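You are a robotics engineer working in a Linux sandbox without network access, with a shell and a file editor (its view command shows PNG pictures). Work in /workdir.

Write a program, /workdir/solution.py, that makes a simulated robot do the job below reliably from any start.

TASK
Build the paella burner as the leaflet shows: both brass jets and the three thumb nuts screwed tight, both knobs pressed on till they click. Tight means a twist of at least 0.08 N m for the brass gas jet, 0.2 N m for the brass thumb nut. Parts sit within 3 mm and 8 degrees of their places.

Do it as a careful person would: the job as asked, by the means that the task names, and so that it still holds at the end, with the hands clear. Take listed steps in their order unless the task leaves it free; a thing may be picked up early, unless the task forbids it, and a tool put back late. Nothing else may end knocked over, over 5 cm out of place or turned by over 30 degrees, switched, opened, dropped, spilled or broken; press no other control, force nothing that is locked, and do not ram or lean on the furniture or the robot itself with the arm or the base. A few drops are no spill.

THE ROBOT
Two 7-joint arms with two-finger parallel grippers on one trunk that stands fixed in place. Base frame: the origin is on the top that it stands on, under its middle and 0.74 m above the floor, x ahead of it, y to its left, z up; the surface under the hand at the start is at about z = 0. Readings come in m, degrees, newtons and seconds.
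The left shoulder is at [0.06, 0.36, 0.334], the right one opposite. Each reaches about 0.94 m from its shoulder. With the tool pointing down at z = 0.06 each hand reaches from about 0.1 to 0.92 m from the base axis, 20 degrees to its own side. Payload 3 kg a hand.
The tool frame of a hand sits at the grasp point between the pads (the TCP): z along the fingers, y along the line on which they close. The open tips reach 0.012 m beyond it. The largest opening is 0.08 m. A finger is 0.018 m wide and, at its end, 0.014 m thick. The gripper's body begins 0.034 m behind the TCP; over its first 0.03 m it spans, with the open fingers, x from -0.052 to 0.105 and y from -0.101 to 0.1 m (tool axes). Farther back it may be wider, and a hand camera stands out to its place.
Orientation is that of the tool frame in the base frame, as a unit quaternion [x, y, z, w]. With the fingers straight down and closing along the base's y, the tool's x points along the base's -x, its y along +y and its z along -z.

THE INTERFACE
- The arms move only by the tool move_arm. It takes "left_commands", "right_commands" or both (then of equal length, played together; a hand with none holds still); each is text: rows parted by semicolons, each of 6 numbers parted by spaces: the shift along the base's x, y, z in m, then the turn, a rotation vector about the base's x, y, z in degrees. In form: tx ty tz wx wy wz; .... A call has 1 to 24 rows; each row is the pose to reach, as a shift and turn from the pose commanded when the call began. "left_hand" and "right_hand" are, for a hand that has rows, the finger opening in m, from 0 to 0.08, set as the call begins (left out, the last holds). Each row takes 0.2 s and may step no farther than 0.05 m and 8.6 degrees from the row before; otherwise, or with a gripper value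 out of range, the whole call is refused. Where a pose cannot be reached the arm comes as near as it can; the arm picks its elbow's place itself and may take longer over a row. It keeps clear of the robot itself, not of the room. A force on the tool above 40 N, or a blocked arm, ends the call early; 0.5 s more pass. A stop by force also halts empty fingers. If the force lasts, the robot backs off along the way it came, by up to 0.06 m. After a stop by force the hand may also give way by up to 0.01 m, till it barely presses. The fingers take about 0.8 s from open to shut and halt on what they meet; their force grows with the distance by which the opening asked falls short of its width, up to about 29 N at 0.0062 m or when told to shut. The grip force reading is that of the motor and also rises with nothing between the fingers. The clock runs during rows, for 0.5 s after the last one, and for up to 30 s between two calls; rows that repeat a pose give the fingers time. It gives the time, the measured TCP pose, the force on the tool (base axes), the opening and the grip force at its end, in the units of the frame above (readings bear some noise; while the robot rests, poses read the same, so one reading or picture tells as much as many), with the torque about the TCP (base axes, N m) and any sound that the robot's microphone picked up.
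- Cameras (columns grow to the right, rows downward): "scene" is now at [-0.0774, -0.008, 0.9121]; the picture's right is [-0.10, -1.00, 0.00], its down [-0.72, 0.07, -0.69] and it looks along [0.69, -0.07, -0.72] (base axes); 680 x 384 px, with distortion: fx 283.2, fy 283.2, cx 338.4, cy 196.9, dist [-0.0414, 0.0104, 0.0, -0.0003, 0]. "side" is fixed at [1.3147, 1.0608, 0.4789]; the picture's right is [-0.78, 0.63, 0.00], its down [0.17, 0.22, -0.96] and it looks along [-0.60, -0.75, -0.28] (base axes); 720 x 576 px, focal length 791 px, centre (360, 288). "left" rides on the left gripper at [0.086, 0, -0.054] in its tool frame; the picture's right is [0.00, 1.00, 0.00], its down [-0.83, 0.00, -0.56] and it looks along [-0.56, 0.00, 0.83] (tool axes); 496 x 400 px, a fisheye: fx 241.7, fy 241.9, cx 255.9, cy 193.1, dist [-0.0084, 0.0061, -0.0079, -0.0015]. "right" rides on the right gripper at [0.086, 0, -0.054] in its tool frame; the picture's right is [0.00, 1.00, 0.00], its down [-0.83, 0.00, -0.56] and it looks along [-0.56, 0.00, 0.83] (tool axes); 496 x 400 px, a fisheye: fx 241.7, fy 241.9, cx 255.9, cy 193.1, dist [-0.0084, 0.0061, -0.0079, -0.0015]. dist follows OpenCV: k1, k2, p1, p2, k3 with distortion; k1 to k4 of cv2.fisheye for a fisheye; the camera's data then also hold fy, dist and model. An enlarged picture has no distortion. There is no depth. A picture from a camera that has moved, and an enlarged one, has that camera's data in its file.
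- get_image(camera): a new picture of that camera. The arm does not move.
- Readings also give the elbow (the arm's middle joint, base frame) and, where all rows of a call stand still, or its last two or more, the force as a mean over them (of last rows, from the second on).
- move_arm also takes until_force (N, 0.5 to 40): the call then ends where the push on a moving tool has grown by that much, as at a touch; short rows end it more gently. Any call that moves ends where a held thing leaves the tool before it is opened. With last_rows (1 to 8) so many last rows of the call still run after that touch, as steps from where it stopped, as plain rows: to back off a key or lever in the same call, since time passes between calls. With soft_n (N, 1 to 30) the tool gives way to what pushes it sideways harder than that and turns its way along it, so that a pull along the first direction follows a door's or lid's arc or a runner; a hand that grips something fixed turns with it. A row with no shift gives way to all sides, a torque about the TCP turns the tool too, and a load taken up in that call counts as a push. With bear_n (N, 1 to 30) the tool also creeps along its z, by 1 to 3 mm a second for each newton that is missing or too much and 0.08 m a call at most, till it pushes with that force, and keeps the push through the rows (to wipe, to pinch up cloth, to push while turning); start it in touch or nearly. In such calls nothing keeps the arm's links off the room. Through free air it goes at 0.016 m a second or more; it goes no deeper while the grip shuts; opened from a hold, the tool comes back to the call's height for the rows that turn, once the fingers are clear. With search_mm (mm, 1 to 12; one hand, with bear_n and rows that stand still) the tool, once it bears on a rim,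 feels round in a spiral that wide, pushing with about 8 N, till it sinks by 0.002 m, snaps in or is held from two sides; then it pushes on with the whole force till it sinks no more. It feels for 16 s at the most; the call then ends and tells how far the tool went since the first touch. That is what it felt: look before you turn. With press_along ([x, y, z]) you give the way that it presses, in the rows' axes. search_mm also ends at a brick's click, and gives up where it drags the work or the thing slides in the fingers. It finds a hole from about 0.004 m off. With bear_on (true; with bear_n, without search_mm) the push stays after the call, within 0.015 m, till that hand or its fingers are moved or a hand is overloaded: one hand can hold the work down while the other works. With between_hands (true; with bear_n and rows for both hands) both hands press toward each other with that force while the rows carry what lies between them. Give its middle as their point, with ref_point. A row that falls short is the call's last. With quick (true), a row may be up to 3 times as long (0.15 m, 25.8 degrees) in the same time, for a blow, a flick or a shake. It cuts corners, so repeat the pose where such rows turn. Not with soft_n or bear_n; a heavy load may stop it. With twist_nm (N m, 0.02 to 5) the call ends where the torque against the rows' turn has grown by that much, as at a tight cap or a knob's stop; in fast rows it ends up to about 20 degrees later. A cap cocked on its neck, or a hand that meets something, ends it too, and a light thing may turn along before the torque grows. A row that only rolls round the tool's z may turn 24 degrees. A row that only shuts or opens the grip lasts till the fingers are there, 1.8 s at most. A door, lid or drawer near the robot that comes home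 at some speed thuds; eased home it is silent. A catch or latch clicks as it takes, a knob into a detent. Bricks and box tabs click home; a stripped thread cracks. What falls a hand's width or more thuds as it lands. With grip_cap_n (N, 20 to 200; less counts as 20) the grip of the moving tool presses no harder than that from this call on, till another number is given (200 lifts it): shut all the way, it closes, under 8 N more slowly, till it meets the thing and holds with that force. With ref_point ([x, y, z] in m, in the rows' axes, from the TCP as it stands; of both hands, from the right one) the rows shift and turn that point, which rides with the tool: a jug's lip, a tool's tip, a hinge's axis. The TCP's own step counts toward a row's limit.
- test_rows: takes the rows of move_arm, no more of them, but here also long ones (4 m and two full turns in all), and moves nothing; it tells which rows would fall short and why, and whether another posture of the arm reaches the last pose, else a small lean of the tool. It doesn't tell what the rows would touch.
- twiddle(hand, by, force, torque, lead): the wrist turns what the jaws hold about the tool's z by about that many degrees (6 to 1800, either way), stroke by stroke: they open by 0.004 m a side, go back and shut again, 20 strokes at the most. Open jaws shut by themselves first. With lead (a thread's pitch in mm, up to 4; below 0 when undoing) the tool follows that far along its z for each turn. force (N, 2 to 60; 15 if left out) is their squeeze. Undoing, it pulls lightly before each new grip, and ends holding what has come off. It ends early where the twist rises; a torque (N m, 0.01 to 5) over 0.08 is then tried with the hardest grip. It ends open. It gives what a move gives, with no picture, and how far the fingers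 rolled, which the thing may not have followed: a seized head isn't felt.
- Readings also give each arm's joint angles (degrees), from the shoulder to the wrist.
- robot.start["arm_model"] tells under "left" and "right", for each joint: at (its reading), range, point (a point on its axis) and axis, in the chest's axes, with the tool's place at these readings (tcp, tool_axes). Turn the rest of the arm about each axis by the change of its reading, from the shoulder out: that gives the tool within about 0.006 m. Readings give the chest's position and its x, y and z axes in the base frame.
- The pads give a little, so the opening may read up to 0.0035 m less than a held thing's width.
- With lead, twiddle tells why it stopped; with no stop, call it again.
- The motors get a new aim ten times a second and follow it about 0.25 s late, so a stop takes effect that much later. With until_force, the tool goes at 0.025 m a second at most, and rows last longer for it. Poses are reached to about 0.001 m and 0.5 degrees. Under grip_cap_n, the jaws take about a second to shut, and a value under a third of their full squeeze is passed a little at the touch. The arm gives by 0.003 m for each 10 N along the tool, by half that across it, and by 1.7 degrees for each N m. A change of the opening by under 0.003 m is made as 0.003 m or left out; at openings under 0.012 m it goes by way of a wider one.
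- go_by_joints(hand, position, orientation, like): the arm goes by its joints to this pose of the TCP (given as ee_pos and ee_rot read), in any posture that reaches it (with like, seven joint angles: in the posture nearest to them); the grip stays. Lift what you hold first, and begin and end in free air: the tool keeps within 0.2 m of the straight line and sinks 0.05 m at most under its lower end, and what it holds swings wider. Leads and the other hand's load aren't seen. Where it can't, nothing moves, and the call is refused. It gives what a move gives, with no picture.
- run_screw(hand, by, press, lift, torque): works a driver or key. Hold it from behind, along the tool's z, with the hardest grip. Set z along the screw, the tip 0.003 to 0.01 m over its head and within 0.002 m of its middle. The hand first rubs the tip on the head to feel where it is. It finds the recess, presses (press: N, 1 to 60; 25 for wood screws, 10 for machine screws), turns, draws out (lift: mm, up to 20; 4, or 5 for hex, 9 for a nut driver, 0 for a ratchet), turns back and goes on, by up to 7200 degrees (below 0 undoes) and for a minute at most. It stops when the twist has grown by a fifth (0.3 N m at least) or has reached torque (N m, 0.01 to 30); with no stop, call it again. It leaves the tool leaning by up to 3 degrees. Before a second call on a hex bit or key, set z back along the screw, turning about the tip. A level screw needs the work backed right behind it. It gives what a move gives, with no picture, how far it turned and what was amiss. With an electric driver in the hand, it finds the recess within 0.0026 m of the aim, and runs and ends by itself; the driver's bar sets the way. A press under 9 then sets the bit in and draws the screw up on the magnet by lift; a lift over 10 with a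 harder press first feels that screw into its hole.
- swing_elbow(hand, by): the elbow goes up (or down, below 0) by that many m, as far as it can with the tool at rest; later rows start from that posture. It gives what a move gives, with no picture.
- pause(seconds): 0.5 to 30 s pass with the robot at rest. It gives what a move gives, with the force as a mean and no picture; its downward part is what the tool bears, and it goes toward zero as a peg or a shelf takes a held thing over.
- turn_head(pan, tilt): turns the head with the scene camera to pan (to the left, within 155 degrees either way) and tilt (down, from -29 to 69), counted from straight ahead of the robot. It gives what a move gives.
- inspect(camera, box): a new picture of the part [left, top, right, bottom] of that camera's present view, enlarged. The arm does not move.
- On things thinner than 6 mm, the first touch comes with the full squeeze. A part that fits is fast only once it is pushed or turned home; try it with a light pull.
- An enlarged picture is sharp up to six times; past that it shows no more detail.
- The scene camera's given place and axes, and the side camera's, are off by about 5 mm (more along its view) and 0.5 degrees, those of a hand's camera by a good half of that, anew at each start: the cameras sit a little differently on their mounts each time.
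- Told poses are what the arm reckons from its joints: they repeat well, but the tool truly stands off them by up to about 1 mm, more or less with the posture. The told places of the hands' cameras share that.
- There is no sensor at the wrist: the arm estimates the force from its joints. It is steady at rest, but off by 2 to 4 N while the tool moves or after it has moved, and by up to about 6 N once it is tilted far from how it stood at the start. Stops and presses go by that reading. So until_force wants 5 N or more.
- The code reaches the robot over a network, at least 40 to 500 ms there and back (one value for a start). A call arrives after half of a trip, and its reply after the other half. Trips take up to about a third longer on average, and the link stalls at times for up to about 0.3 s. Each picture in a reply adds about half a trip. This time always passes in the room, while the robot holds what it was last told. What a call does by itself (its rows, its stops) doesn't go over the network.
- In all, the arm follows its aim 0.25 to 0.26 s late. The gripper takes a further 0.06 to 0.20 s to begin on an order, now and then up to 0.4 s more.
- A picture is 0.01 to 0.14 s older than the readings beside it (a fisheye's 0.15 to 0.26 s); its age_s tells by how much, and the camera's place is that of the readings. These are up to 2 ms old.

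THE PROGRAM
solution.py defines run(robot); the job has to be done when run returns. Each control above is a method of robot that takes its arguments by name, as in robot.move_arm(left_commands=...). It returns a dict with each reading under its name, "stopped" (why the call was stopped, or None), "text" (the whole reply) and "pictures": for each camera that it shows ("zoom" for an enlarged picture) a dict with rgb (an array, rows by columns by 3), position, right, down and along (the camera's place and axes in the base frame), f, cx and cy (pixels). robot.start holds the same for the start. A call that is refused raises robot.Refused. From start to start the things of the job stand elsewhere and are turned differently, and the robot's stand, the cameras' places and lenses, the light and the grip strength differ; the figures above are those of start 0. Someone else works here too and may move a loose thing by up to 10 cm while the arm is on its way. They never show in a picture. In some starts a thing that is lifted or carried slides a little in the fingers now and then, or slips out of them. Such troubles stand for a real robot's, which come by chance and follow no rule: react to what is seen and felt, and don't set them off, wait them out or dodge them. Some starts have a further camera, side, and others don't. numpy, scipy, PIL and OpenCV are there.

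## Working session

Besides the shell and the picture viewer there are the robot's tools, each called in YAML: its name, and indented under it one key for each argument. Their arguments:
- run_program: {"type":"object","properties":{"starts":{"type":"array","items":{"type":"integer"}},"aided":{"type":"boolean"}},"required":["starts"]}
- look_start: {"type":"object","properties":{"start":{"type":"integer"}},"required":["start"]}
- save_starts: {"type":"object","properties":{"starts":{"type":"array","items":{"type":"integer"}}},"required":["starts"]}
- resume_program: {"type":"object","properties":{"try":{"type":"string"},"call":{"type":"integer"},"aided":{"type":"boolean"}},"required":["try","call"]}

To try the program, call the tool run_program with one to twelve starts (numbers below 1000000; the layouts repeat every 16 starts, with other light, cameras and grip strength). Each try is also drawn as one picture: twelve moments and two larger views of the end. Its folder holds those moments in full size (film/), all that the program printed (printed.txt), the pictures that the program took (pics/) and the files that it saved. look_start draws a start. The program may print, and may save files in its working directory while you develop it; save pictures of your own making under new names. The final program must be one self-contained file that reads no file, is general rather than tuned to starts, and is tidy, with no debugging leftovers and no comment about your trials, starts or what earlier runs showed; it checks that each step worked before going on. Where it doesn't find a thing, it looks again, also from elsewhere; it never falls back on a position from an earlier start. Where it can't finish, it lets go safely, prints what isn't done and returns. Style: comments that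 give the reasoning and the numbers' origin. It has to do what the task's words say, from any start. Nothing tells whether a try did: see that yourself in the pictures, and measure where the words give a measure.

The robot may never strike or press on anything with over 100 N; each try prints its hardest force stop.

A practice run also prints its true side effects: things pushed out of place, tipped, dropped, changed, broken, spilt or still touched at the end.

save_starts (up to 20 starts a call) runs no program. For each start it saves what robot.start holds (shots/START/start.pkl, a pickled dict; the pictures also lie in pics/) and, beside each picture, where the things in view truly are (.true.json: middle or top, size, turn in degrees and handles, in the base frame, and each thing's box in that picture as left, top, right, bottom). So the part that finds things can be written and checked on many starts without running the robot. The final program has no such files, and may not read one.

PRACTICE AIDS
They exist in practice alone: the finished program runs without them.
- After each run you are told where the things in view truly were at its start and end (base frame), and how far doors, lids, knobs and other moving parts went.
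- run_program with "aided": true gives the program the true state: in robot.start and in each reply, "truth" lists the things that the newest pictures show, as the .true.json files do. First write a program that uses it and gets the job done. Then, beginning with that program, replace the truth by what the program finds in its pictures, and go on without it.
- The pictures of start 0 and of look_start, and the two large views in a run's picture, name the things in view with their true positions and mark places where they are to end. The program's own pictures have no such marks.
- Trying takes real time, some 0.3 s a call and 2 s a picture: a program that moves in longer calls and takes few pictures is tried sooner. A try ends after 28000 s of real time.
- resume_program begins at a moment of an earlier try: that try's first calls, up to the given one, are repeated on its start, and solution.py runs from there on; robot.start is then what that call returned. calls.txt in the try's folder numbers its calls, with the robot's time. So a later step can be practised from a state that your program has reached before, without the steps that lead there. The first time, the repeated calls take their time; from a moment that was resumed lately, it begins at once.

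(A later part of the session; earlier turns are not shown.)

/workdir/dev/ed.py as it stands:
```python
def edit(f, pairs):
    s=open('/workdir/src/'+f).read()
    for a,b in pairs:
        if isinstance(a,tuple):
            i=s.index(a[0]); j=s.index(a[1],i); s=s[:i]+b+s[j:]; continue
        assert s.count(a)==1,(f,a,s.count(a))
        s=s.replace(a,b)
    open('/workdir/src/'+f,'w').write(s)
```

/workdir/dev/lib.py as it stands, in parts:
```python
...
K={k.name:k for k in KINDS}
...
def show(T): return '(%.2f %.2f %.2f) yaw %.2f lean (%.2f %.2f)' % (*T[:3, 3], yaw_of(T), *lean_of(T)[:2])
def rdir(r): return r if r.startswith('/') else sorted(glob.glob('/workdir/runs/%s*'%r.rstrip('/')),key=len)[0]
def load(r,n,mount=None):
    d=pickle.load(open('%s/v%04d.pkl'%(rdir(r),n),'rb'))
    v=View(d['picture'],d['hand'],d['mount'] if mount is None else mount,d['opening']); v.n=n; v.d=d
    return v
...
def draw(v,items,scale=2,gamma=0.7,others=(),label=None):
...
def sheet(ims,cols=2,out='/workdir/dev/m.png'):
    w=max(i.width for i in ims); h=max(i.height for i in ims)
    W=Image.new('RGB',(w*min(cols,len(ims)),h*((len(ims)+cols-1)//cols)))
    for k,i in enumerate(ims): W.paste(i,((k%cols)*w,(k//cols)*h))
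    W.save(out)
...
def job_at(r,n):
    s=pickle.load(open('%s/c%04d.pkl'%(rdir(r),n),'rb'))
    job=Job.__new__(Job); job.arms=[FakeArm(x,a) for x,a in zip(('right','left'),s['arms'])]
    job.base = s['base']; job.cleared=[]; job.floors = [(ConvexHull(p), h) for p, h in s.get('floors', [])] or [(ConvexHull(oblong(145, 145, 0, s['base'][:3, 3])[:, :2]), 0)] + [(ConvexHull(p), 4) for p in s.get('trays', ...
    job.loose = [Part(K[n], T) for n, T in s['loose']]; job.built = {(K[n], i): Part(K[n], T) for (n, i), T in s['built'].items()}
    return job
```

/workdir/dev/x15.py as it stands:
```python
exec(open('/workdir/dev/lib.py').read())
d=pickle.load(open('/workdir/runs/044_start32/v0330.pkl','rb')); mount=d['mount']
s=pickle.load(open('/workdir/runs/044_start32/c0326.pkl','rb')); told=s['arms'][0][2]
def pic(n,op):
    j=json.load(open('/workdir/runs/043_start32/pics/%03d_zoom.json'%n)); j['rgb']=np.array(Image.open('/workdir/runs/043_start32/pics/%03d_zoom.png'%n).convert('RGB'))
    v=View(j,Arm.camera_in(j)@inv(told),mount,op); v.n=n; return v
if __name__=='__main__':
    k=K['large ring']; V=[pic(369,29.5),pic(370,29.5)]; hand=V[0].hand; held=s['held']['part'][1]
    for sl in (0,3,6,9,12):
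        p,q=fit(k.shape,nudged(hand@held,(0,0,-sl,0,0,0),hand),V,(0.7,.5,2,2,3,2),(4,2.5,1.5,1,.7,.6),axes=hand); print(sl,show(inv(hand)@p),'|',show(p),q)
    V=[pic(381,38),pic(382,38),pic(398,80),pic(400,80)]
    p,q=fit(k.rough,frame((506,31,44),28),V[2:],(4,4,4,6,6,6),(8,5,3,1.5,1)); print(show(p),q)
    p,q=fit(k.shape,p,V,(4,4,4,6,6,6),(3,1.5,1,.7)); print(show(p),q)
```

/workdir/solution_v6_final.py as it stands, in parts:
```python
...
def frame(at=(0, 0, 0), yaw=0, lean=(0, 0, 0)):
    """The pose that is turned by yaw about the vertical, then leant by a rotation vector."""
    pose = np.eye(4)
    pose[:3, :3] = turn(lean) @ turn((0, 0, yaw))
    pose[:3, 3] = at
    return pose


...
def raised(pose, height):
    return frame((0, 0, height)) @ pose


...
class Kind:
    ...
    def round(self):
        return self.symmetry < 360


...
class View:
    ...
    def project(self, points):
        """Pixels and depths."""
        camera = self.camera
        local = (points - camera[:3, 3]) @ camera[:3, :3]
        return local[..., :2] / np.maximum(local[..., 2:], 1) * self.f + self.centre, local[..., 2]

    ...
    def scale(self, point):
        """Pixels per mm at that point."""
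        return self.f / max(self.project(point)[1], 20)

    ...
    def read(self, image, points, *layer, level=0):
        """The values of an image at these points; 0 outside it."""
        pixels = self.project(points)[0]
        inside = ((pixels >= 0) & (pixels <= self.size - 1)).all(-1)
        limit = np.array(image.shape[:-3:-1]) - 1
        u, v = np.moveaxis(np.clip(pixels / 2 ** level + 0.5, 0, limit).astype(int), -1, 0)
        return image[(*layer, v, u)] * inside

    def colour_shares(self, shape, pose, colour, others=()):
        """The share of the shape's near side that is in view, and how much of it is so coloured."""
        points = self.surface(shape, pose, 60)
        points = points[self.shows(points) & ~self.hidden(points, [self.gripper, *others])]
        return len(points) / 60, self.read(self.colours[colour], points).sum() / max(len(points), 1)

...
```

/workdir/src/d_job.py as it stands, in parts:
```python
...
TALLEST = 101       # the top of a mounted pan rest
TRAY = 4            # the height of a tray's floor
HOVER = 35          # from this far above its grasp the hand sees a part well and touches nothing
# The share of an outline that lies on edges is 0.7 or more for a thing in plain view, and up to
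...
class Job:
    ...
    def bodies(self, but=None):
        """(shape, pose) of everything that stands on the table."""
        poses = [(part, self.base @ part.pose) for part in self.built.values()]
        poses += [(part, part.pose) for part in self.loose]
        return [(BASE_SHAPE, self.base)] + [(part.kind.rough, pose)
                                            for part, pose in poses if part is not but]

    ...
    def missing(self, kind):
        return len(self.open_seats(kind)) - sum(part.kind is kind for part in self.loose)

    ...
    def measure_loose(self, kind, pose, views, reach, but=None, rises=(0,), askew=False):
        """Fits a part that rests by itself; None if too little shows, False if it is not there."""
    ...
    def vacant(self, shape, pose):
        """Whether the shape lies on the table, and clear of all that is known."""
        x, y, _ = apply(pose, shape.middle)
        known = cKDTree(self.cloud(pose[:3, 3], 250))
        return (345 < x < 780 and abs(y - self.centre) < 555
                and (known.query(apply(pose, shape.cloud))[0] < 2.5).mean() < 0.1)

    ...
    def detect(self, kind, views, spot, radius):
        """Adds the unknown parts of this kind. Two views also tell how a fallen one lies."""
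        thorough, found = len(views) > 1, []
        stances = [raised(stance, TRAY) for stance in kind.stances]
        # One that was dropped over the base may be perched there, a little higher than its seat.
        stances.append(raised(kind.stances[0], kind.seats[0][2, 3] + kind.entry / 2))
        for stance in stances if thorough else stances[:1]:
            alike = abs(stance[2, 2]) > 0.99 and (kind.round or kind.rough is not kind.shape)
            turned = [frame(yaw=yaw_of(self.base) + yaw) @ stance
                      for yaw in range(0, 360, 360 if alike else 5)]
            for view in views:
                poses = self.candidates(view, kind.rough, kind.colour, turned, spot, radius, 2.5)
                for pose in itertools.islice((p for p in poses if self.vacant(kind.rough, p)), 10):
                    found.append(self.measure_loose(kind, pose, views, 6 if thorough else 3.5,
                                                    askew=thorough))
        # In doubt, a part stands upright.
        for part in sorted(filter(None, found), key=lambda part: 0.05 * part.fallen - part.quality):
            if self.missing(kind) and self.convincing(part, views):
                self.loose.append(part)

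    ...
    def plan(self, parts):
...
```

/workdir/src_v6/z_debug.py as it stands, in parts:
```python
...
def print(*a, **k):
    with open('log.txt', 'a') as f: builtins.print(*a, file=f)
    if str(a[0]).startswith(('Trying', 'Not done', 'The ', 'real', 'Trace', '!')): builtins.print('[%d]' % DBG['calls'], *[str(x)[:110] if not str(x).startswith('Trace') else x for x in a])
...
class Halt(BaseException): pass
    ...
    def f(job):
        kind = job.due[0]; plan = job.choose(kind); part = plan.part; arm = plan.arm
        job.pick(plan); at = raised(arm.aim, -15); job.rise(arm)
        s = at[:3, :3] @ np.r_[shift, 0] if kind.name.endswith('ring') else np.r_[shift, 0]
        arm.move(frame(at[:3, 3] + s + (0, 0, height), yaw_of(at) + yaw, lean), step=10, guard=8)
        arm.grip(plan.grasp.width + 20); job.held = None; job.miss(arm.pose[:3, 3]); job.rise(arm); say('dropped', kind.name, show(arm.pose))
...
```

```bash
cd /workdir; cat dev/lib.py; cat dev/x18.py; cat src/sab4.txt; ls runs | tail -30; cat src/z_debug.py
```

```text
import pickle, sys, glob, time, json
import numpy as np
from PIL import Image, ImageDraw
for f in ('a_shapes','b_vision','c_arm','d_job'):
    exec(compile(open('/workdir/src/%s.py'%f).read(), '/workdir/src/%s.py'%f, 'exec'))
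np.set_printoptions(precision=2, suppress=True, linewidth=200)
K={k.name:k for k in KINDS}
SH={'base':BASE_SHAPE}
for k in KINDS:
    SH[k.name]=k.shape
    if k.rough is not k.shape: SH[k.name+'~']=k.rough
def show(T): return '(%.2f %.2f %.2f) yaw %.2f lean (%.2f %.2f)' % (*T[:3, 3], yaw_of(T), *lean_of(T)[:2])
def rdir(r): return r if r.startswith('/') else sorted(glob.glob('/workdir/runs/%s*'%r.rstrip('/')),key=len)[0]
def load(r,n,mount=None):
    d=pickle.load(open('%s/v%04d.pkl'%(rdir(r),n),'rb'))
    v=View(d['picture'],d['hand'],d['mount'] if mount is None else mount,d['opening']); v.n=n; v.d=d
    return v
def fits(r): return pickle.load(open(rdir(r)+'/fits.pkl','rb'))
def draw(v,items,scale=2,gamma=0.7,others=(),label=None):
    im=Image.fromarray((255*(v.rgb/255.)**gamma).astype(np.uint8)); im=im.resize((int(im.width*scale),int(im.height*scale)),Image.BICUBIC)
    d=ImageDraw.Draw(im)
    cols=[(255,0,0),(0,255,0),(255,0,255),(0,255,255),(255,255,0),(255,128,0)]
    for i,(s,T) in enumerate(items):
        p,_=v.outline(s,T,list(others)+[x for j,x in enumerate(items) if j!=i and x[0] is not s],4)
        for u,w in (v.project(p)[0]+0.5)*scale: d.ellipse((u-.8,w-.8,u+.8,w+.8),fill=cols[i%6])
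    d.text((3,3),label or 'v%d'%v.n,fill=(255,255,0))
    return im
def sheet(ims,cols=2,out='/workdir/dev/m.png'):
    w=max(i.width for i in ims); h=max(i.height for i in ims)
    W=Image.new('RGB',(w*min(cols,len(ims)),h*((len(ims)+cols-1)//cols)))
    for k,i in enumerate(ims): W.paste(i,((k%cols)*w,(k//cols)*h))
    W.save(out)
class FakeArm(Arm):
    def __init__(self, side, a):
        self.side=side; self.sign = 1 if side == 'left' else -1
        self.shoulder = np.array([60, 360 * self.sign]); self.aim,self.mount,self.told_mount,self.lens=a; self.pose=self.aim
def job_at(r,n):
    s=pickle.load(open('%s/c%04d.pkl'%(rdir(r),n),'rb'))
    job=Job.__new__(Job); job.arms=[FakeArm(x,a) for x,a in zip(('right','left'),s['arms'])]
    job.base = s['base']; job.cleared=[]; job.floors = [(ConvexHull(p), h) for p, h in s.get('floors', [])] or [(ConvexHull(oblong(145, 145, 0, s['base'][:3, 3])[:, :2]), 0)] + [(ConvexHull(p), 4) for p in s.get('trays',[])]; job.hints = s['hints']; job.held=job.placed=None; job.snags=0; job.bumps=[]; job.swept=True
    job.loose = [Part(K[n], T) for n, T in s['loose']]; job.built = {(K[n], i): Part(K[n], T) for (n, i), T in s['built'].items()}
    return job
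exec(open('/workdir/dev/lib.py').read())
ims=[]
for s,ns,c in [(2,(380,382),(576,-39,83)),(5,(386,388),(564,-148,86)),(6,(403,405),(561,-152,85)),(4,(824,827),(674,-96,53)),(8,(790,793),(656,-79,41)),(9,(69,71),(509,-71,17)),(10,(72,75),(587,-126,17)),(1,(502,504),(520,-225,14))]:
    r='045_start%d'%s
    for n in ns:
        have=sorted(int(f[-8:-4]) for f in glob.glob(rdir(r)+'/v*.pkl')); n=min(have,key=lambda h:abs(h-n))
        v=load(r+'/',n); p=v.project(np.array(c,float))[0]; h=(90 if s==8 else 55)*v.scale(np.array(c,float))
        im=draw(v,[],1,label=' ').crop((int(p[0]-h),int(p[1]-h),int(p[0]+h),int(p[1]+h))).resize((340,340),Image.BICUBIC); ImageDraw.Draw(im).text((3,3),'%s v%d'%(r,n),fill=(255,255,0)); ims.append(im)
sheet(ims,4)
_line_up = Job.line_up
def line_up(job):
    seated = _line_up(job); plan = job.held; kind = plan.part.kind; arm = plan.arm
    if 'rng' not in DBG:
        DBG['rng'] = r = np.random.default_rng(int(job.base[0, 3]) + 1000 * int(abs(job.base[1, 3])))
        DBG['todo'] = {'large ring' if r.random() < 0.6 else 'small ring', *map(str, r.permutation(['jet', 'air collar', 'pan rest', 'thumb nut', 'wind guard', 'knob'])[:2])}
    if kind.name in DBG['todo']:
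        r = DBG['rng']; DBG['todo'].remove(kind.name)
        d = np.r_[polar(r.uniform(2, 7), r.uniform(0, 360), kind.entry + 6), r.uniform(-2, 2, 3)]
        print('! let go', kind.name, np.round(d, 1))
        arm.move(nudged(seated, d, frame(seated[:3, 3])), step=5, settle=True, guard=12)
        arm.grip(plan.grasp.wide); arm.move(raised(arm.aim, 25), step=5); arm.grip(0)
        raise Snag('(sabotage)')
    return seated
Job.line_up = line_up
STOP = lambda job: DBG.get('todo') == set() and not job.held and not job.placed and not job.snags or job.snags > 5
036_start1
037_start13
038_start13
039_start1
040_start1
041_start13
042_start13
043_start30
043_start31
043_start32
043_start33
043_start34
043_start35
043_start36
043_start37
043_start38
043_start39
043_start40
043_start41
044_start32
045_start1
045_start10
045_start2
045_start3
045_start4
045_start5
045_start6
045_start7
045_start8
045_start9


# ===== development hooks =====
import pickle, time, sys, traceback, os
from PIL import Image
np.set_printoptions(precision=2, suppress=True, linewidth=200)
DBG = dict(calls=0, views=0, fits=0, t=0, verbose=True)
NAMES = {id(BASE_SHAPE): 'base'}
for _k in KINDS:
    NAMES[id(_k.shape)] = _k.name
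    if _k.rough is not _k.shape: NAMES[id(_k.rough)] = _k.name + '~'
def show(T): return '(%.2f %.2f %.2f) yaw %.2f lean (%.2f %.2f)' % (*T[:3, 3], yaw_of(T), *lean_of(T)[:2])
import builtins
def print(*a, **k):
    with open('log.txt', 'a') as f: builtins.print(*a, file=f)
    if str(a[0]).startswith(('Trying', 'Not done', 'The ', 'real', 'Trace', '!')): builtins.print('[%d]' % DBG['calls'], *[str(x)[:110] if not str(x).startswith('Trace') else x for x in a])
def say(*a): print('[%d %.0fs]' % (DBG['calls'], DBG['t']), *a)
_call = Arm.call
def call(self, name, **k):
    DBG['calls'] += 1
    r = _call(self, name, **k)
    if 't' in r: DBG['t'] = r['t']
    extra = [l for l in r['text'].split('\n') if l and not l.startswith(('stops so far', 'left', 'right', 'chest', 'head', 't:'))] if name != 'inspect' else []
    if name != 'inspect' and (r['stopped'] or extra or DBG.get('all')):
        s = self.side
        say(name, s, {a: b for a, b in k.items() if 'commands' not in a}, show(self.pose), 'w %.1f' % self.opening, 'F', r[s + '_wrist_force'], 'T', r[s + '_wrist_torque'], extra)
    if name != 'inspect': self.q = r[self.side + '_joint angles']; self.last = r
    if name == 'inspect': self.picture = r['pictures']['zoom']
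    return r
Arm.call = call
_look = Arm.look
def look(self, point, radius):
    v = _look(self, point, radius); DBG['views'] += 1; v.n = DBG['calls']
    pickle.dump(dict(picture={k: self.picture[k] for k in ('rgb', 'f', 'cx', 'cy')}, hand=v.hand, mount=v.mount.copy(), opening=self.opening, side=self.side, point=point, radius=radius), open('v%04d.pkl' % v.n, 'wb'))
    return v
Arm.look = look
_fit = fit
FITS = []
QUIET = []
def fit(shape, pose, views, spread, reaches, others=(), axes=None, **k):
    p, q = _fit(shape, pose, views, spread, reaches, others, axes, **k)
    name = NAMES.get(id(shape), '?'); who = '/'.join(n for n in [sys._getframe(i).f_code.co_name for i in (1, 2, 3, 4)] if n not in ('g', 'best_fit', 'fit'))[:40]
    FITS.append(dict(name=name, start=pose, pose=p, q=q, views=[v.n for v in views], spread=spread, reaches=reaches, axes=axes, who=who, mount=views[0].mount.copy(), others=[(NAMES.get(id(s)), T) for s, T in others]))
    if (reaches[-1] <= 0.8 or shape is BASE_SHAPE) and sys._getframe(1).f_code.co_name != 'best_fit':
        if 'detect' not in who and ('survey' not in who or (q or 0) < 0.6) or (q or 0) > 0.6 and 'detect' in who and DBG.get('detect'):
            say('  fit#%d' % (len(FITS) - 1), who, name, [v.n for v in views], show(p), 'q', q and round(q, 2))
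    return p, q
_best = best_fit
def best_fit(shape, starts, views, spread, reaches, others=(), axes=None):
    n = len(FITS); p, q = _best(shape, starts, views, spread, reaches, others, axes)
    i = max(range(n, len(FITS)), key=lambda i: FITS[i]['q'] or 0)
    if 'detect' not in FITS[i]['who'] and 'survey' not in FITS[i]['who']: say('  fit#%d' % i, '(%d of %d)' % (i - n, len(FITS) - n), sys._getframe(1).f_code.co_name, NAMES.get(id(shape)), [v.n for v in views], show(p if sys._getframe(1).f_code.co_name != 'measure_held' else inv(axes) @ p), 'q', round(q, 2))
    return p, q
def snapshot(job):
    P = lambda p: (p.kind.name, p.pose)
    L = lambda h: h and dict(arm=h.arm.side, part=P(h.part), grasp=[*h.part.kind.grasps, *h.part.kind.holds, h.grasp].index(h.grasp), target=h.target, seat=h.seat, fastened=h.fastened, onward=h.onward and [*h.part.kind.grasps, h.onward].index(h.onward))
    return dict(calls=DBG['calls'], base=job.base, loose=[P(p) for p in job.loose], built={(k.name, s): p.pose for (k, s), p in job.built.items()}, floors=[(t.points[t.vertices], h) for t, h in job.floors], hints=job.hints,
                held=L(job.held), placed=L(job.placed), snags=job.snags, flags=[(a.asked, a.calibrated) for a in job.arms],
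                arms=[(a.aim, a.mount, a.told_mount, {k: v for k, v in a.lens.items()}) for a in job.arms])
def restore(job, s):
    K = {k.name: k for k in KINDS}
    DBG['calls'] = s['calls']; job.base = s['base']; job.hints = s['hints']; job.floors = [(ConvexHull(p), h) for p, h in s.get('floors', [])] or [(ConvexHull(oblong(145, 145, 0, s['base'][:3, 3])[:, :2]), 0)] + [(ConvexHull(p), 4) for p in s['trays']]; job.snags = s.get('snags', 0); job.swept = not s['hints']
    job.loose = [Part(K[n], T) for n, T in s['loose']]; job.built = {(K[n], i): Part(K[n], T) for (n, i), T in s['built'].items()}
    for a, (aim, m, tm, lens), f in zip(job.arms, s['arms'], s.get('flags', [(None, True)] * 2)): a.aim, a.mount, a.told_mount, a.lens = aim, m, tm, lens; a.asked, a.calibrated = f
    L = lambda h: h and Plan(1, job.arms[h['arm'] == 'left'], Part(K[h['part'][0]], h['part'][1]), [*K[h['part'][0]].grasps, *K[h['part'][0]].holds][h['grasp']], h['target'], h['seat'], None if h.get('onward') is None else K[h['part'][0]].grasps[h['onward']], h.get('fastened', False))
    job.held, job.placed = L(s['held']), L(s.get('placed'))
def checkpoint(job, tag):
    say('== checkpoint', tag); pickle.dump(snapshot(job), open('c%04d.pkl' % DBG['calls'], 'wb')); pickle.dump(FITS, open('fits.pkl', 'wb'))
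def _wrap(name, before=None, after=None):
    f = getattr(Job, name)
    def g(self, *a, **k):
        if before: before(self, *a)
        r = f(self, *a, **k)
        if after: after(self, r, *a)
        return r
    setattr(Job, name, g)
class Halt(BaseException): pass
def _before_step(job):
    tag = 'secure' if job.placed else 'held' if job.held else 'fetch ' + job.due[0].name
    checkpoint(job, tag)
    if STOP and STOP(job): raise Halt()
    if SABOTAGE and all(a.calibrated for a in job.arms) and not job.held and not job.placed:
        todo = DBG.setdefault('sabotage', SABOTAGE(job))
        if job.due[0].name in todo:
            k = todo.pop(job.due[0].name); print('! sabotage', job.due[0].name, k if isinstance(k, int) else 'drop'); (sabotage(job, job.due[0], k) if isinstance(k, int) else k(job)); checkpoint(job, 'sabotaged')
def drop(shift, height, lean=(0, 0, 0), yaw=0):
    def f(job):
        kind = job.due[0]; plan = job.choose(kind); part = plan.part; arm = plan.arm
        job.pick(plan); at = raised(arm.aim, -15); job.rise(arm)
        s = at[:3, :3] @ np.r_[shift, 0] if kind.name.endswith('ring') else np.r_[shift, 0]
        arm.move(frame(at[:3, 3] + s + (0, 0, height), yaw_of(at) + yaw, lean), step=10, guard=8)
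        arm.grip(plan.grasp.width + 20); job.held = None; job.miss(arm.pose[:3, 3]); job.rise(arm); say('dropped', kind.name, show(arm.pose))
    return f
_wrap('drag', lambda job, p: say('drag', p.kind.name, show(p.pose), job.way_out(p)))
_wrap('take', lambda job, p, *a: job.held and say('meeting', [a.joints for a in job.arms]))
_straighten = Arm.straighten
def straighten(self, goal):
    q = self.joints; _straighten(self, goal); say('straighten', self.side, q, self.joints, show(self.pose))
Arm.straighten = straighten
def sabotage(job, kind, k):
    job.find_parts(kind); plans = []
    for part in [p for p in job.loose if p.kind is kind and not p.fallen]:
        for arm, other in (job.arms, job.arms[::-1]):
            for grasp, taking in zip(kind.grasps, job.rate(arm, part, part.pose)):
                g = Grasp(shy(kind, grasp), grasp.width)
                for hold in kind.holds if taking > 0 else ():
                    if (kind.stances[k] @ hold.pose)[2, 2] < 0.9: continue
                    pose = meeting(arm, g, hold)
                    room = min(clearance(g.pose, g, apply(hold.pose, hand_cloud(hold.width))) - 1, 7, arm.ease(pose @ g.pose) / 3, other.ease(pose @ hold.pose) / 3)
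                    if room > 0: plans.append((room * taking, Plan(room, arm, part, g, inv(job.base) @ part.pose, onward=Grasp(backed(hold.pose, -4 * kind.round), hold.width, False)), hold))
    if not plans: print('! no sabotage plan'); return
    _, plan, hold = max(plans, key=lambda p: p[0]); part = plan.part
    try: job.pick(plan); job.hand_over()
    except Snag: job.held and job.held.arm.opening < 0.5 or print('! sabotage broke'); raise
    job.held.grasp = hold
    job.held = job.shift_plan(part); arm = job.held.arm; job.set_down(); say('laid', show(part.pose)); job.rise(arm)
    job.travel(arm, backed(arm.aim, -(arm.aim[2, 3] - 60))); arm.look(part.middle, kind.shape.radius + 10); job.forget(part); job.rise(arm)
_wrap('advance', _before_step)
_wrap('recover', lambda job: checkpoint(job, 'RECOVER'))
_wrap('pick', lambda job, p: say('pick', p.part.kind.name, p.arm.side, 'seat', p.seat, 'merit %.1f' % p.merit, 'onward' if p.onward else '', show(p.part.pose @ p.grasp.pose), '->', show(job.base @ p.target @ p.grasp.pose)),
      lambda job, r, p: say('picked w %.1f' % p.arm.opening, show(p.part.pose), 'q', p.arm.q, 'grip', p.arm.last[p.arm.side + '_gripper_force']))
_detect = Job.detect
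def detect(self, kind, views, *a):
    n = len(self.loose); t = time.process_time(); _detect(self, kind, views, *a)
    say('  detect', kind.name, [v.n for v in views], '%.0fs' % (time.process_time() - t), ['%s q %.2f%s' % (show(p.pose), p.quality, ' FALLEN' * p.fallen) for p in self.loose[n:]])
Job.detect = detect
_wrap('calibrate', None, lambda job, r, arm: say('mount', arm.side, (inv(arm.told_mount) @ arm.mount)[:3, 3], rotvec(inv(arm.told_mount) @ arm.mount), show(arm.mount)))
_wrap('park', None, lambda job, r, arm: getattr(arm, 'q', None) and arm.q != DBG.get(arm.side) and (DBG.update({arm.side: arm.q}), say('parked', arm.side, arm.q)))
_run = run
def run(robot):
    t0 = time.time()
    if RESUME:
        s = pickle.load(open(RESUME, 'rb'))
        class R:
            def __getattr__(self, n): return getattr(robot, n)
        r = R(); r.start = dict(robot.start); r.start['pictures'] = {'right': s['arms'][0][3], 'left': s['arms'][1][3]}
        init = Job.__init__
        def init2(job, _): init(job, r); restore(job, s)
        Job.__init__ = init2
    try: _run(robot)
    except Halt: say('halted')
    except Exception: print(traceback.format_exc())
    pickle.dump(FITS, open('fits.pkl', 'wb')); print('real time %.0f cpu %.0f views %d t %.0f' % (time.time() - t0, time.process_time(), DBG['views'], DBG['t']))
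RESUME = None
STOP = None
SABOTAGE = None
```

```bash
cd /workdir; cp solution_v6_final.py solution.py; for s in 9 10 1; do echo "--- $s"; grep -n -E "let go|Trying|detect|checkpoint|halted" runs/045_start$s/log.txt | tail -32 | cut -c1-170; done; ls runs/045_start9/c*.pkl | tr '\n' ' '
```

```text
--- 9
114:[276 502s]   detect jet [276] 0s []
116:[279 508s]   detect jet [279] 0s []
117:[281 511s]   detect jet [281] 0s []
119:[284 517s]   detect jet [284] 0s []
120:[286 520s]   detect jet [286] 0s []
122:[291 529s]   detect jet [289, 291] 3s []
123:[296 540s]   detect jet [293, 296] 5s []
124:[300 553s]   detect jet [298, 300] 2s []
125:[305 564s]   detect jet [302, 305] 2s []
127:[310 577s]   detect jet [308, 310] 2s []
128:[315 588s]   detect jet [312, 315] 5s []
130:[320 602s]   detect jet [318, 320] 2s []
131:[324 613s]   detect jet [322, 324] 2s []
133:[329 624s]   detect jet [327, 329] 3s []
134:[333 636s]   detect jet [331, 333] 3s []
135:Trying again: no jet was found.
136:[333 636s] == checkpoint RECOVER
139:[336 645s] == checkpoint fetch jet
140:[340 653s]   detect jet [338, 340] 3s []
141:[345 664s]   detect jet [342, 345] 5s []
142:[349 676s]   detect jet [347, 349] 2s []
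143:[353 686s]   detect jet [351, 353] 2s []
145:[358 698s]   detect jet [356, 358] 2s []
146:[363 708s]   detect jet [360, 363] 5s []
148:[368 722s]   detect jet [366, 368] 2s []
149:[372 732s]   detect jet [370, 372] 2s []
151:[377 744s]   detect jet [375, 377] 4s []
152:[381 756s]   detect jet [379, 381] 3s []
153:Trying again: no jet was found.
154:[381 756s] == checkpoint RECOVER
157:[384 766s] == checkpoint fetch jet
158:[384 766s] halted
--- 10
136:[336 654s]   detect jet [333, 336] 2s []
138:[341 667s]   detect jet [339, 341] 2s []
139:[346 678s]   detect jet [343, 346] 4s []
141:[351 691s]   detect jet [349, 351] 2s []
142:[355 702s]   detect jet [353, 355] 2s []
144:[360 713s]   detect jet [358, 360] 4s []
145:[364 726s]   detect jet [362, 364] 3s ['(449.69 333.36 21.74) yaw -0.36 lean (-1.00 0.99) q 0.65']
151:Trying again: the jet is no longer where it was seen.
152:[367 737s] == checkpoint RECOVER
155:[371 744s] == checkpoint fetch jet
157:[376 754s]   detect jet [374, 376] 4s []
159:[379 766s]   detect jet [379] 0s []
160:[381 768s]   detect jet [381] 0s []
161:[384 772s]   detect jet [384] 0s []
162:[386 775s]   detect jet [386] 0s []
164:[389 782s]   detect jet [389] 0s []
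165:[391 785s]   detect jet [391] 0s []
167:[394 791s]   detect jet [394] 0s []
168:[396 795s]   detect jet [396] 0s []
170:[399 801s]   detect jet [399] 0s []
172:[401 804s]   detect jet [401] 0s []
174:[406 813s]   detect jet [404, 406] 4s []
175:[411 826s]   detect jet [408, 411] 5s []
176:[415 838s]   detect jet [413, 415] 3s []
177:[420 850s]   detect jet [417, 420] 3s []
179:[425 864s]   detect jet [423, 425] 2s []
180:[430 874s]   detect jet [427, 430] 5s []
182:[435 889s]   detect jet [433, 435] 2s []
183:[439 900s]   detect jet [437, 439] 2s []
185:[444 912s]   detect jet [442, 444] 3s []
186:[449 925s]   detect jet [446, 449] 3s []
187:Trying again: no jet was found.
--- 1
324:Trying again: no hand could take a thumb nut as it lay.
325:[698 1422s] == checkpoint RECOVER
327:[700 1436s] == checkpoint fetch thumb nut
328:[704 1444s]   detect thumb nut [702, 704] 5s ['(535.42 -227.79 14.56) yaw -39.79 lean (-61.59 -73.74) q 0.63 FALLEN']
330:Trying again: no hand could take a thumb nut as it lay.
331:[704 1444s] == checkpoint RECOVER
333:[706 1456s] == checkpoint fetch thumb nut
334:[710 1465s]   detect thumb nut [708, 710] 6s []
335:[712 1473s]   detect thumb nut [712] 0s []
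336:[714 1476s]   detect thumb nut [714] 0s []
337:[716 1480s]   detect thumb nut [716] 0s []
338:[718 1482s]   detect thumb nut [718] 0s []
340:[721 1489s]   detect thumb nut [721] 0s []
341:[723 1492s]   detect thumb nut [723] 0s []
343:[726 1498s]   detect thumb nut [726] 0s []
344:[728 1502s]   detect thumb nut [728] 0s []
346:[731 1507s]   detect thumb nut [731] 0s []
347:[733 1511s]   detect thumb nut [733] 0s []
349:[738 1522s]   detect thumb nut [736, 738] 5s []
350:[743 1537s]   detect thumb nut [740, 743] 6s []
351:[748 1552s]   detect thumb nut [746, 748] 6s ['(533.12 -222.31 17.38) yaw 10.30 lean (14.84 -81.77) q 0.64 FALLEN']
353:Trying again: no hand could take a thumb nut as it lay.
354:[748 1552s] == checkpoint RECOVER
356:[750 1567s] == checkpoint fetch thumb nut
357:[754 1575s]   detect thumb nut [752, 754] 6s []
358:[756 1584s]   detect thumb nut [756] 0s []
359:[758 1587s]   detect thumb nut [758] 0s []
360:[760 1591s]   detect thumb nut [760] 0s ['(527.04 -222.27 3.72) yaw -0.50 lean (-0.00 0.00) q 0.64']
362:Trying again: no hand could take a thumb nut as it lay.
363:[760 1591s] == checkpoint RECOVER
365:[762 1598s] == checkpoint fetch thumb nut
366:[762 1598s] halted
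runs/045_start9/c0000.pkl runs/045_start9/c0003.pkl runs/045_start9/c0016.pkl runs/045_start9/c0030.pkl runs/045_start9/c0040.pkl runs/045_start9/c0049.pkl runs/045_start9/c0053.pkl runs/045_start9/c0057.pkl runs/045_start9/c0060.pkl runs/045_start9/c0064.pkl runs/045_start9/c0067.pkl runs/045_start9/c0108.pkl runs/045_start9/c0116.pkl runs/045_start9/c0205.pkl runs/045_start9/c0208.pkl runs/045_start9/c0333.pkl runs/045_start9/c0336.pkl runs/045_start9/c0381.pkl runs/045_start9/c0384.pkl 
```

```bash
cd /workdir; cat dev/x16.py; for s in 9 10 1 2 5 6 4 8; do echo "--- $s"; ls runs/045_start$s | grep -v -E '^(v|c)[0-9]' | tr '\n' ' '; done; nproc
```

```text
src=open('/workdir/dev/x15.py').read().split("if __name__")[0]; exec(src)
job=job_at('044_start32',326); k=K['large ring']; mount,told=s['arms'][1][1:3]
V=[pic(398,80),pic(400,80)]
ml=job.measure_loose
def m(*a,**kw):
    r=ml(*a,**kw); print('  ',show(a[1]),'->',r and (show(r.pose),round(r.quality,2), job.vacant(k.rough,r.pose), [v.colour_shares(k.shape,r.pose,k.colour,job.bodies()) for v in V])); return r
job.measure_loose=m
t=time.time(); job.detect(k,V,np.array((585,77)),180); print(time.time()-t)
P=[p for p in job.loose if p.kind is k]
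for p in P: print(show(p.pose),p.quality,p.fallen,p.middle)
if P:
    pl=job.plan(P); print(pl and (pl.merit,pl.arm.side,pl.seat,show(P[0].pose@pl.grasp.pose)))
    sheet([draw(v,[(k.shape,P[0].pose)],1.5,others=job.bodies(P[0])) for v in V])
--- 9
calls.txt film film.png fits.pkl log.txt pics printed.txt solution.py --- 10
calls.txt film film.png fits.pkl log.txt pics printed.txt solution.py --- 1
calls.txt film film.png fits.pkl log.txt pics printed.txt solution.py --- 2
calls.txt film film.png fits.pkl log.txt pics printed.txt solution.py --- 5
calls.txt film film.png fits.pkl log.txt pics printed.txt solution.py --- 6
calls.txt film film.png fits.pkl log.txt pics printed.txt solution.py --- 4
calls.txt film film.png fits.pkl log.txt pics printed.txt solution.py --- 8
calls.txt film film.png fits.pkl log.txt pics printed.txt solution.py 2
```

```bash
cd /workdir; cat > dev/x19.py <<'E'
exec(open('/workdir/dev/lib.py').read())
import sys
CASES={'a':('045_start9',67,'jet',(69,71),(509,-71,17)),'b':('045_start10',None,'jet',(72,75),(587,-126,17)),'c':('045_start1',None,'thumb nut',(502,504),(520,-225,14)),
 'd':('045_start2',None,'pan rest',(380,382),(576,-39,83)),'e':('045_start5',None,'pan rest',(384,386),(564,-148,86)),'f':('045_start6',None,'pan rest',(401,403),(561,-152,85)),
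 'g':('045_start4',None,'knob',(824,827),(674,-96,53)),'h':('045_start8',None,'wind guard',(790,793),(656,-79,41))}
ims=[]
for c in sys.argv[1]:
    r,n,kn,ns,at=CASES[c]; r+='/'
    cs=sorted(int(f[-8:-4]) for f in glob.glob(rdir(r)+'/c0*.pkl')); n=max(x for x in cs if x<ns[0])
    job=job_at(r,n); k=K[kn]; V=[load(r,i) for i in ns]
    job.loose=[p for p in job.loose if not (p.kind is k and norm(p.middle-at)<40)]
    print('==',c,r,n,kn,'missing',job.missing(k))
    ml=job.measure_loose; res=[]
    def m(*a,**kw):
        x=ml(*a,**kw)
        if x and norm(x.middle-at)<45: res.append(x)
        return x
    job.measure_loose=m
    n0=len(job.loose); t=time.time(); job.detect(k,V,V[0].d['point'],180); print('%.1fs'%(time.time()-t))
    new=job.loose[n0:]; job.loose=job.loose[:n0]
    for x in sorted(res,key=lambda x:-x.quality)[:4]: print('  ',show(x.pose),round(x.quality,2),x.middle, 'vacant',job.vacant(k.rough,x.pose),np.round([v.colour_shares(k.shape,x.pose,k.colour,job.bodies()) for v in V],2).tolist())
    job.loose+=new
    for p in new:
        pl=job.plan([p]); print(' FOUND',show(p.pose),round(p.quality,2),p.fallen,p.middle, pl and (round(pl.merit,1),pl.arm.side,pl.seat,pl.part.kind.name,bool(pl.onward)))
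E
python3 dev/x19.py abcdefgh
```

```text
== a 045_start9/ 67 jet missing 1
4.0s
   (512.26 -72.46 20.54) yaw 1.08 lean (-1.33 -1.13) 0.58 [512.06 -72.23  30.54] vacant True [[1.0, 0.87], [1.0, 0.67]]
   (508.38 -73.10 19.32) yaw 0.94 lean (-0.69 2.13) 0.5 [508.75 -72.98  29.31] vacant True [[1.0, 0.65], [1.0, 0.78]]
== b 045_start10/ 70 jet missing 1
4.2s
   (584.11 -128.20 21.76) yaw -0.40 lean (-1.86 -2.33) 0.5 [ 583.71 -127.88   31.75] vacant True [[1.0, 0.52], [1.0, 0.78]]
   (588.74 -127.30 4.26) yaw -0.51 lean (-0.51 1.60) 0.49 [ 589.02 -127.21   14.26] vacant False [[0.98, 0.9], [1.0, 0.75]]
== c 045_start1/ 496 thumb nut missing 1
4.1s
   (520.50 -225.68 14.17) yaw -151.07 lean (-41.50 75.13) 0.64 [ 527.04 -222.06   14.72] vacant True [[0.98, 0.88], [1.0, 0.85]]
   (524.39 -228.51 17.91) yaw -128.20 lean (-70.90 55.75) 0.59 [ 529.02 -222.62   17.88] vacant True [[1.0, 0.92], [1.0, 0.78]]
   (514.57 -221.37 14.13) yaw -165.35 lean (-21.67 82.53) 0.59 [ 521.8  -219.47   14.74] vacant True [[0.98, 0.59], [1.0, 0.72]]
   (521.04 -215.17 15.65) yaw 149.56 lean (45.63 77.65) 0.58 [ 527.51 -218.97   15.64] vacant True [[1.0, 0.78], [0.98, 0.86]]
 FOUND (520.50 -225.68 14.17) yaw -151.07 lean (-41.50 75.13) 0.64 True [ 527.04 -222.06   14.72] None
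== d 045_start2/ 377 pan rest missing 1
42.9s
   (573.11 26.19 76.39) yaw -61.73 lean (0.03 -1.40) 0.47 [586.38   0.71  94.41] vacant True [[1.0, 0.7], [1.0, 0.35]]
== e 045_start5/ 380 pan rest missing 1
40.8s
   (577.74 -177.02 77.80) yaw 107.47 lean (-2.85 -4.26) 0.51 [ 567.82 -148.6    93.42] vacant True [[1.0, 0.9], [0.98, 0.88]]
   (580.48 -175.07 76.56) yaw 126.07 lean (4.77 -0.93) 0.45 [ 563.15 -153.23   95.86] vacant True [[1.0, 0.78], [0.98, 0.9]]
== f 045_start6/ 397 pan rest missing 1
40.3s
   (575.50 -177.61 78.81) yaw 124.03 lean (-4.16 -4.69) 0.52 [ 557.99 -152.47   93.35] vacant True [[1.0, 0.87], [1.0, 0.9]]
   (576.03 -179.82 78.98) yaw 110.94 lean (-0.85 -1.87) 0.44 [ 565.13 -152.55   95.93] vacant True [[1.0, 0.98], [1.0, 0.8]]
== g 045_start4/ 822 knob missing 1
4.1s
   (654.70 -91.63 20.67) yaw -120.97 lean (-78.24 46.93) 0.55 [660.1  -82.63  20.44] vacant True [[0.28, 0.94], [0.25, 0.27]]
   (657.14 -111.14 19.51) yaw -104.90 lean (-87.31 23.25) 0.52 [ 659.84 -101.     19.45] vacant True [[0.1, 1.0], [0.25, 0.0]]
   (657.53 -87.34 20.51) yaw 54.01 lean (73.41 -53.47) 0.42 [651.35 -95.83  20.36] vacant False [[0.38, 0.96], [0.38, 0.04]]
== h 045_start8/ 788 wind guard missing 1
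97.2s
   (695.27 -63.82 42.96) yaw 178.74 lean (2.17 -117.27) 0.54 [657.92 -65.07  39.07] vacant True [[1.0, 0.92], [1.0, 1.0]]
   (628.18 -83.51 34.92) yaw -175.38 lean (-0.97 98.84) 0.42 [660.65 -82.22  16.05] vacant True [[0.95, 0.98], [0.93, 1.0]]
```

```bash
cd /workdir; python3 - <<'E'
exec(open('dev/ed.py').read())
edit('/workdir/src/d_job.py',[("""TRAY = 4            # the height of a tray's floor
""","""TRAY, DISC = 4, 10  # the heights of a tray's floor and of the base's disc
"""),
("""        stances = [raised(stance, TRAY) for stance in kind.stances]
""","""        # A large part is found from either height; for a small one, their difference is too much.
        stances = [raised(stance, floor) for floor in (TRAY, DISC)[:1 + kind.round]
                   for stance in kind.stances]
""")])
E
python3 dev/x19.py abcg
```

```text
== a 045_start9/ 67 jet missing 1
4.8s
   (512.26 -72.46 20.54) yaw 1.08 lean (-1.33 -1.13) 0.58 [512.06 -72.23  30.54] vacant True [[1.0, 0.87], [1.0, 0.67]]
   (508.38 -73.10 19.32) yaw 0.94 lean (-0.69 2.13) 0.5 [508.75 -72.98  29.31] vacant True [[1.0, 0.65], [1.0, 0.78]]
== b 045_start10/ 70 jet missing 1
4.8s
   (584.11 -128.20 21.76) yaw -0.40 lean (-1.86 -2.33) 0.5 [ 583.71 -127.88   31.75] vacant True [[1.0, 0.52], [1.0, 0.78]]
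   (588.74 -127.30 4.26) yaw -0.51 lean (-0.51 1.60) 0.49 [ 589.02 -127.21   14.26] vacant False [[0.98, 0.9], [1.0, 0.75]]
== c 045_start1/ 496 thumb nut missing 1
4.8s
   (520.50 -225.68 14.17) yaw -151.07 lean (-41.50 75.13) 0.64 [ 527.04 -222.06   14.72] vacant True [[0.98, 0.88], [1.0, 0.85]]
   (524.39 -228.51 17.91) yaw -128.20 lean (-70.90 55.75) 0.59 [ 529.02 -222.62   17.88] vacant True [[1.0, 0.92], [1.0, 0.78]]
   (514.57 -221.37 14.13) yaw -165.35 lean (-21.67 82.53) 0.59 [ 521.8  -219.47   14.74] vacant True [[0.98, 0.59], [1.0, 0.72]]
   (521.04 -215.17 15.65) yaw 149.56 lean (45.63 77.65) 0.58 [ 527.51 -218.97   15.64] vacant True [[1.0, 0.78], [0.98, 0.86]]
 FOUND (520.50 -225.68 14.17) yaw -151.07 lean (-41.50 75.13) 0.64 True [ 527.04 -222.06   14.72] None
== g 045_start4/ 822 knob missing 1
4.6s
   (654.70 -91.63 20.67) yaw -120.97 lean (-78.24 46.93) 0.55 [660.1  -82.63  20.44] vacant True [[0.28, 0.94], [0.25, 0.27]]
   (657.14 -111.14 19.51) yaw -104.90 lean (-87.31 23.25) 0.52 [ 659.84 -101.     19.45] vacant True [[0.1, 1.0], [0.25, 0.0]]
   (657.53 -87.34 20.51) yaw 54.01 lean (73.41 -53.47) 0.42 [651.35 -95.83  20.36] vacant False [[0.38, 0.96], [0.38, 0.04]]Traceback (most recent call last):
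  File "<stdin>", line 2, in <module>
  File "<string>", line 2, in edit
FileNotFoundError: [Errno 2] No such file or directory: '/workdir/src//workdir/src/d_job.py'
```

```bash
cd /workdir; python3 - <<'E'
exec(open('dev/ed.py').read())
edit('d_job.py',[("""TRAY = 4            # the height of a tray's floor
""","""TRAY, DISC = 4, 10  # the heights of a tray's floor and of the base's disc
"""),
("""        stances = [raised(stance, TRAY) for stance in kind.stances]
""","""        # A large part is found from either height; for a small one, their difference is too much.
        stances = [raised(stance, floor) for floor in (TRAY, DISC)[:1 + kind.round]
                   for stance in kind.stances]
""")])
E
python3 dev/x19.py abcg
```

```text
== a 045_start9/ 67 jet missing 1
9.4s
   (512.26 -72.46 20.54) yaw 1.08 lean (-1.33 -1.13) 0.58 [512.06 -72.23  30.54] vacant True [[1.0, 0.87], [1.0, 0.67]]
   (510.38 -70.94 7.76) yaw 0.98 lean (-0.63 -0.29) 0.54 [510.33 -70.83  17.75] vacant False [[1.0, 0.8], [1.0, 0.8]]
   (508.38 -73.10 19.32) yaw 0.94 lean (-0.69 2.13) 0.5 [508.75 -72.98  29.31] vacant True [[1.0, 0.65], [1.0, 0.78]]
== b 045_start10/ 70 jet missing 1
8.5s
   (595.70 -123.22 18.80) yaw 31.76 lean (46.61 -75.30) 0.52 [ 587.2  -128.48   19.05] vacant True [[1.0, 0.77], [1.0, 0.83]]
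   (584.11 -128.20 21.76) yaw -0.40 lean (-1.86 -2.33) 0.5 [ 583.71 -127.88   31.75] vacant True [[1.0, 0.52], [1.0, 0.78]]
   (588.74 -127.30 4.26) yaw -0.51 lean (-0.51 1.60) 0.49 [ 589.02 -127.21   14.26] vacant False [[0.98, 0.9], [1.0, 0.75]]
   (584.86 -130.86 20.61) yaw -137.73 lean (-60.64 66.39) 0.47 [ 592.25 -124.12   20.62] vacant True [[1.0, 0.73], [1.0, 0.85]]
== c 045_start1/ 496 thumb nut missing 1
9.4s
   (520.50 -225.68 14.17) yaw -151.07 lean (-41.50 75.13) 0.64 [ 527.04 -222.06   14.72] vacant True [[0.98, 0.88], [1.0, 0.85]]
   (528.23 -220.30 1.68) yaw -0.38 lean (1.00 -3.00) 0.62 [ 527.84 -220.44    9.17] vacant True [[0.98, 0.86], [1.0, 0.87]]
   (524.39 -228.51 17.91) yaw -128.20 lean (-70.90 55.75) 0.59 [ 529.02 -222.62   17.88] vacant True [[1.0, 0.92], [1.0, 0.78]]
   (514.57 -221.37 14.13) yaw -165.35 lean (-21.67 82.53) 0.59 [ 521.8  -219.47   14.74] vacant True [[0.98, 0.59], [1.0, 0.72]]
 FOUND (528.23 -220.30 1.68) yaw -0.38 lean (1.00 -3.00) 0.62 False [ 527.84 -220.44    9.17] None
== g 045_start4/ 822 knob missing 1
9.7s
   (654.70 -91.63 20.67) yaw -120.97 lean (-78.24 46.93) 0.55 [660.1  -82.63  20.44] vacant True [[0.28, 0.94], [0.25, 0.27]]
   (659.84 -90.08 31.67) yaw -143.19 lean (55.78 -170.59) 0.53 [659.75 -90.1   21.17] vacant True [[0.17, 1.0], [0.2, 0.0]]
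   (657.14 -111.14 19.51) yaw -104.90 lean (-87.31 23.25) 0.52 [ 659.84 -101.     19.45] vacant True [[0.1, 1.0], [0.25, 0.0]]
   (667.43 -88.55 25.90) yaw -156.56 lean (-36.43 83.52) 0.52 [677.06 -84.35  25.7 ] vacant True [[0.58, 0.71], [0.53, 0.91]]
```

```bash
cd /workdir; cat > dev/x20.py <<'E'
exec(open('/workdir/dev/lib.py').read())
ims=[]
for r,n,kn,ns,at in [('045_start9/',67,'jet',(69,71),(509,-71,17)),('045_start10/',70,'jet',(72,75),(587,-126,17))]:
    job=job_at(r,n); k=K[kn]; V=[load(r,i) for i in ns]; at=np.array(at,float)
    res=[]
    for st in k.stances:
      for yaw in range(0,360,20 if st is not k.stances[0] else 360):
        x=job.measure_loose(k,frame((*at[:2],10),yaw)@st,V,6,askew=True)
        if x: res.append(x)
    res.sort(key=lambda x:-x.quality)
    for x in res[:3]: print(show(x.pose),round(x.quality,2),x.middle,job.vacant(k.rough,x.pose),np.round([v.colour_shares(k.shape,x.pose,k.colour,job.bodies()) for v in V],2).tolist())
    for v in V:
        p=v.project(at)[0]; h=30*v.scale(at); print(v.scale(at))
        for it in ([],[(k.shape,res[0].pose)]):
            ims.append(draw(v,it,4,label=' ').crop(tuple(int(4*c) for c in (p[0]-h,p[1]-h,p[0]+h,p[1]+h))).resize((300,300),Image.BICUBIC))
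sheet(ims,4)
E
python3 dev/x20.py
```

```text
(500.12 -67.00 16.37) yaw 156.16 lean (36.75 83.44) 0.63 [509.27 -71.03  16.17] False [[1.0, 0.85], [1.0, 0.9]]
(502.92 -62.77 16.67) yaw 142.82 lean (55.00 72.45) 0.61 [510.88 -68.82  16.5 ] False [[1.0, 0.72], [1.0, 0.85]]
(519.33 -71.29 18.20) yaw -20.94 lean (-32.16 -84.10) 0.58 [509.99 -67.72  18.19] True [[1.0, 0.68], [1.0, 0.8]]
1.216300888863985
1.3975497952371199
(594.20 -131.61 18.22) yaw -41.01 lean (-55.60 -63.94) 0.58 [ 586.69 -125.08   19.14] True [[1.0, 0.8], [1.0, 0.9]]
(583.69 -133.68 15.41) yaw -120.27 lean (-76.66 44.72) 0.58 [ 588.73 -125.05   15.62] False [[1.0, 0.87], [1.0, 0.78]]
(576.53 -126.44 16.19) yaw 178.25 lean (2.81 89.75) 0.55 [ 586.53 -126.75   16.23] False [[1.0, 0.77], [1.0, 0.65]]
1.4843730485600735
1.2890254446285137
```

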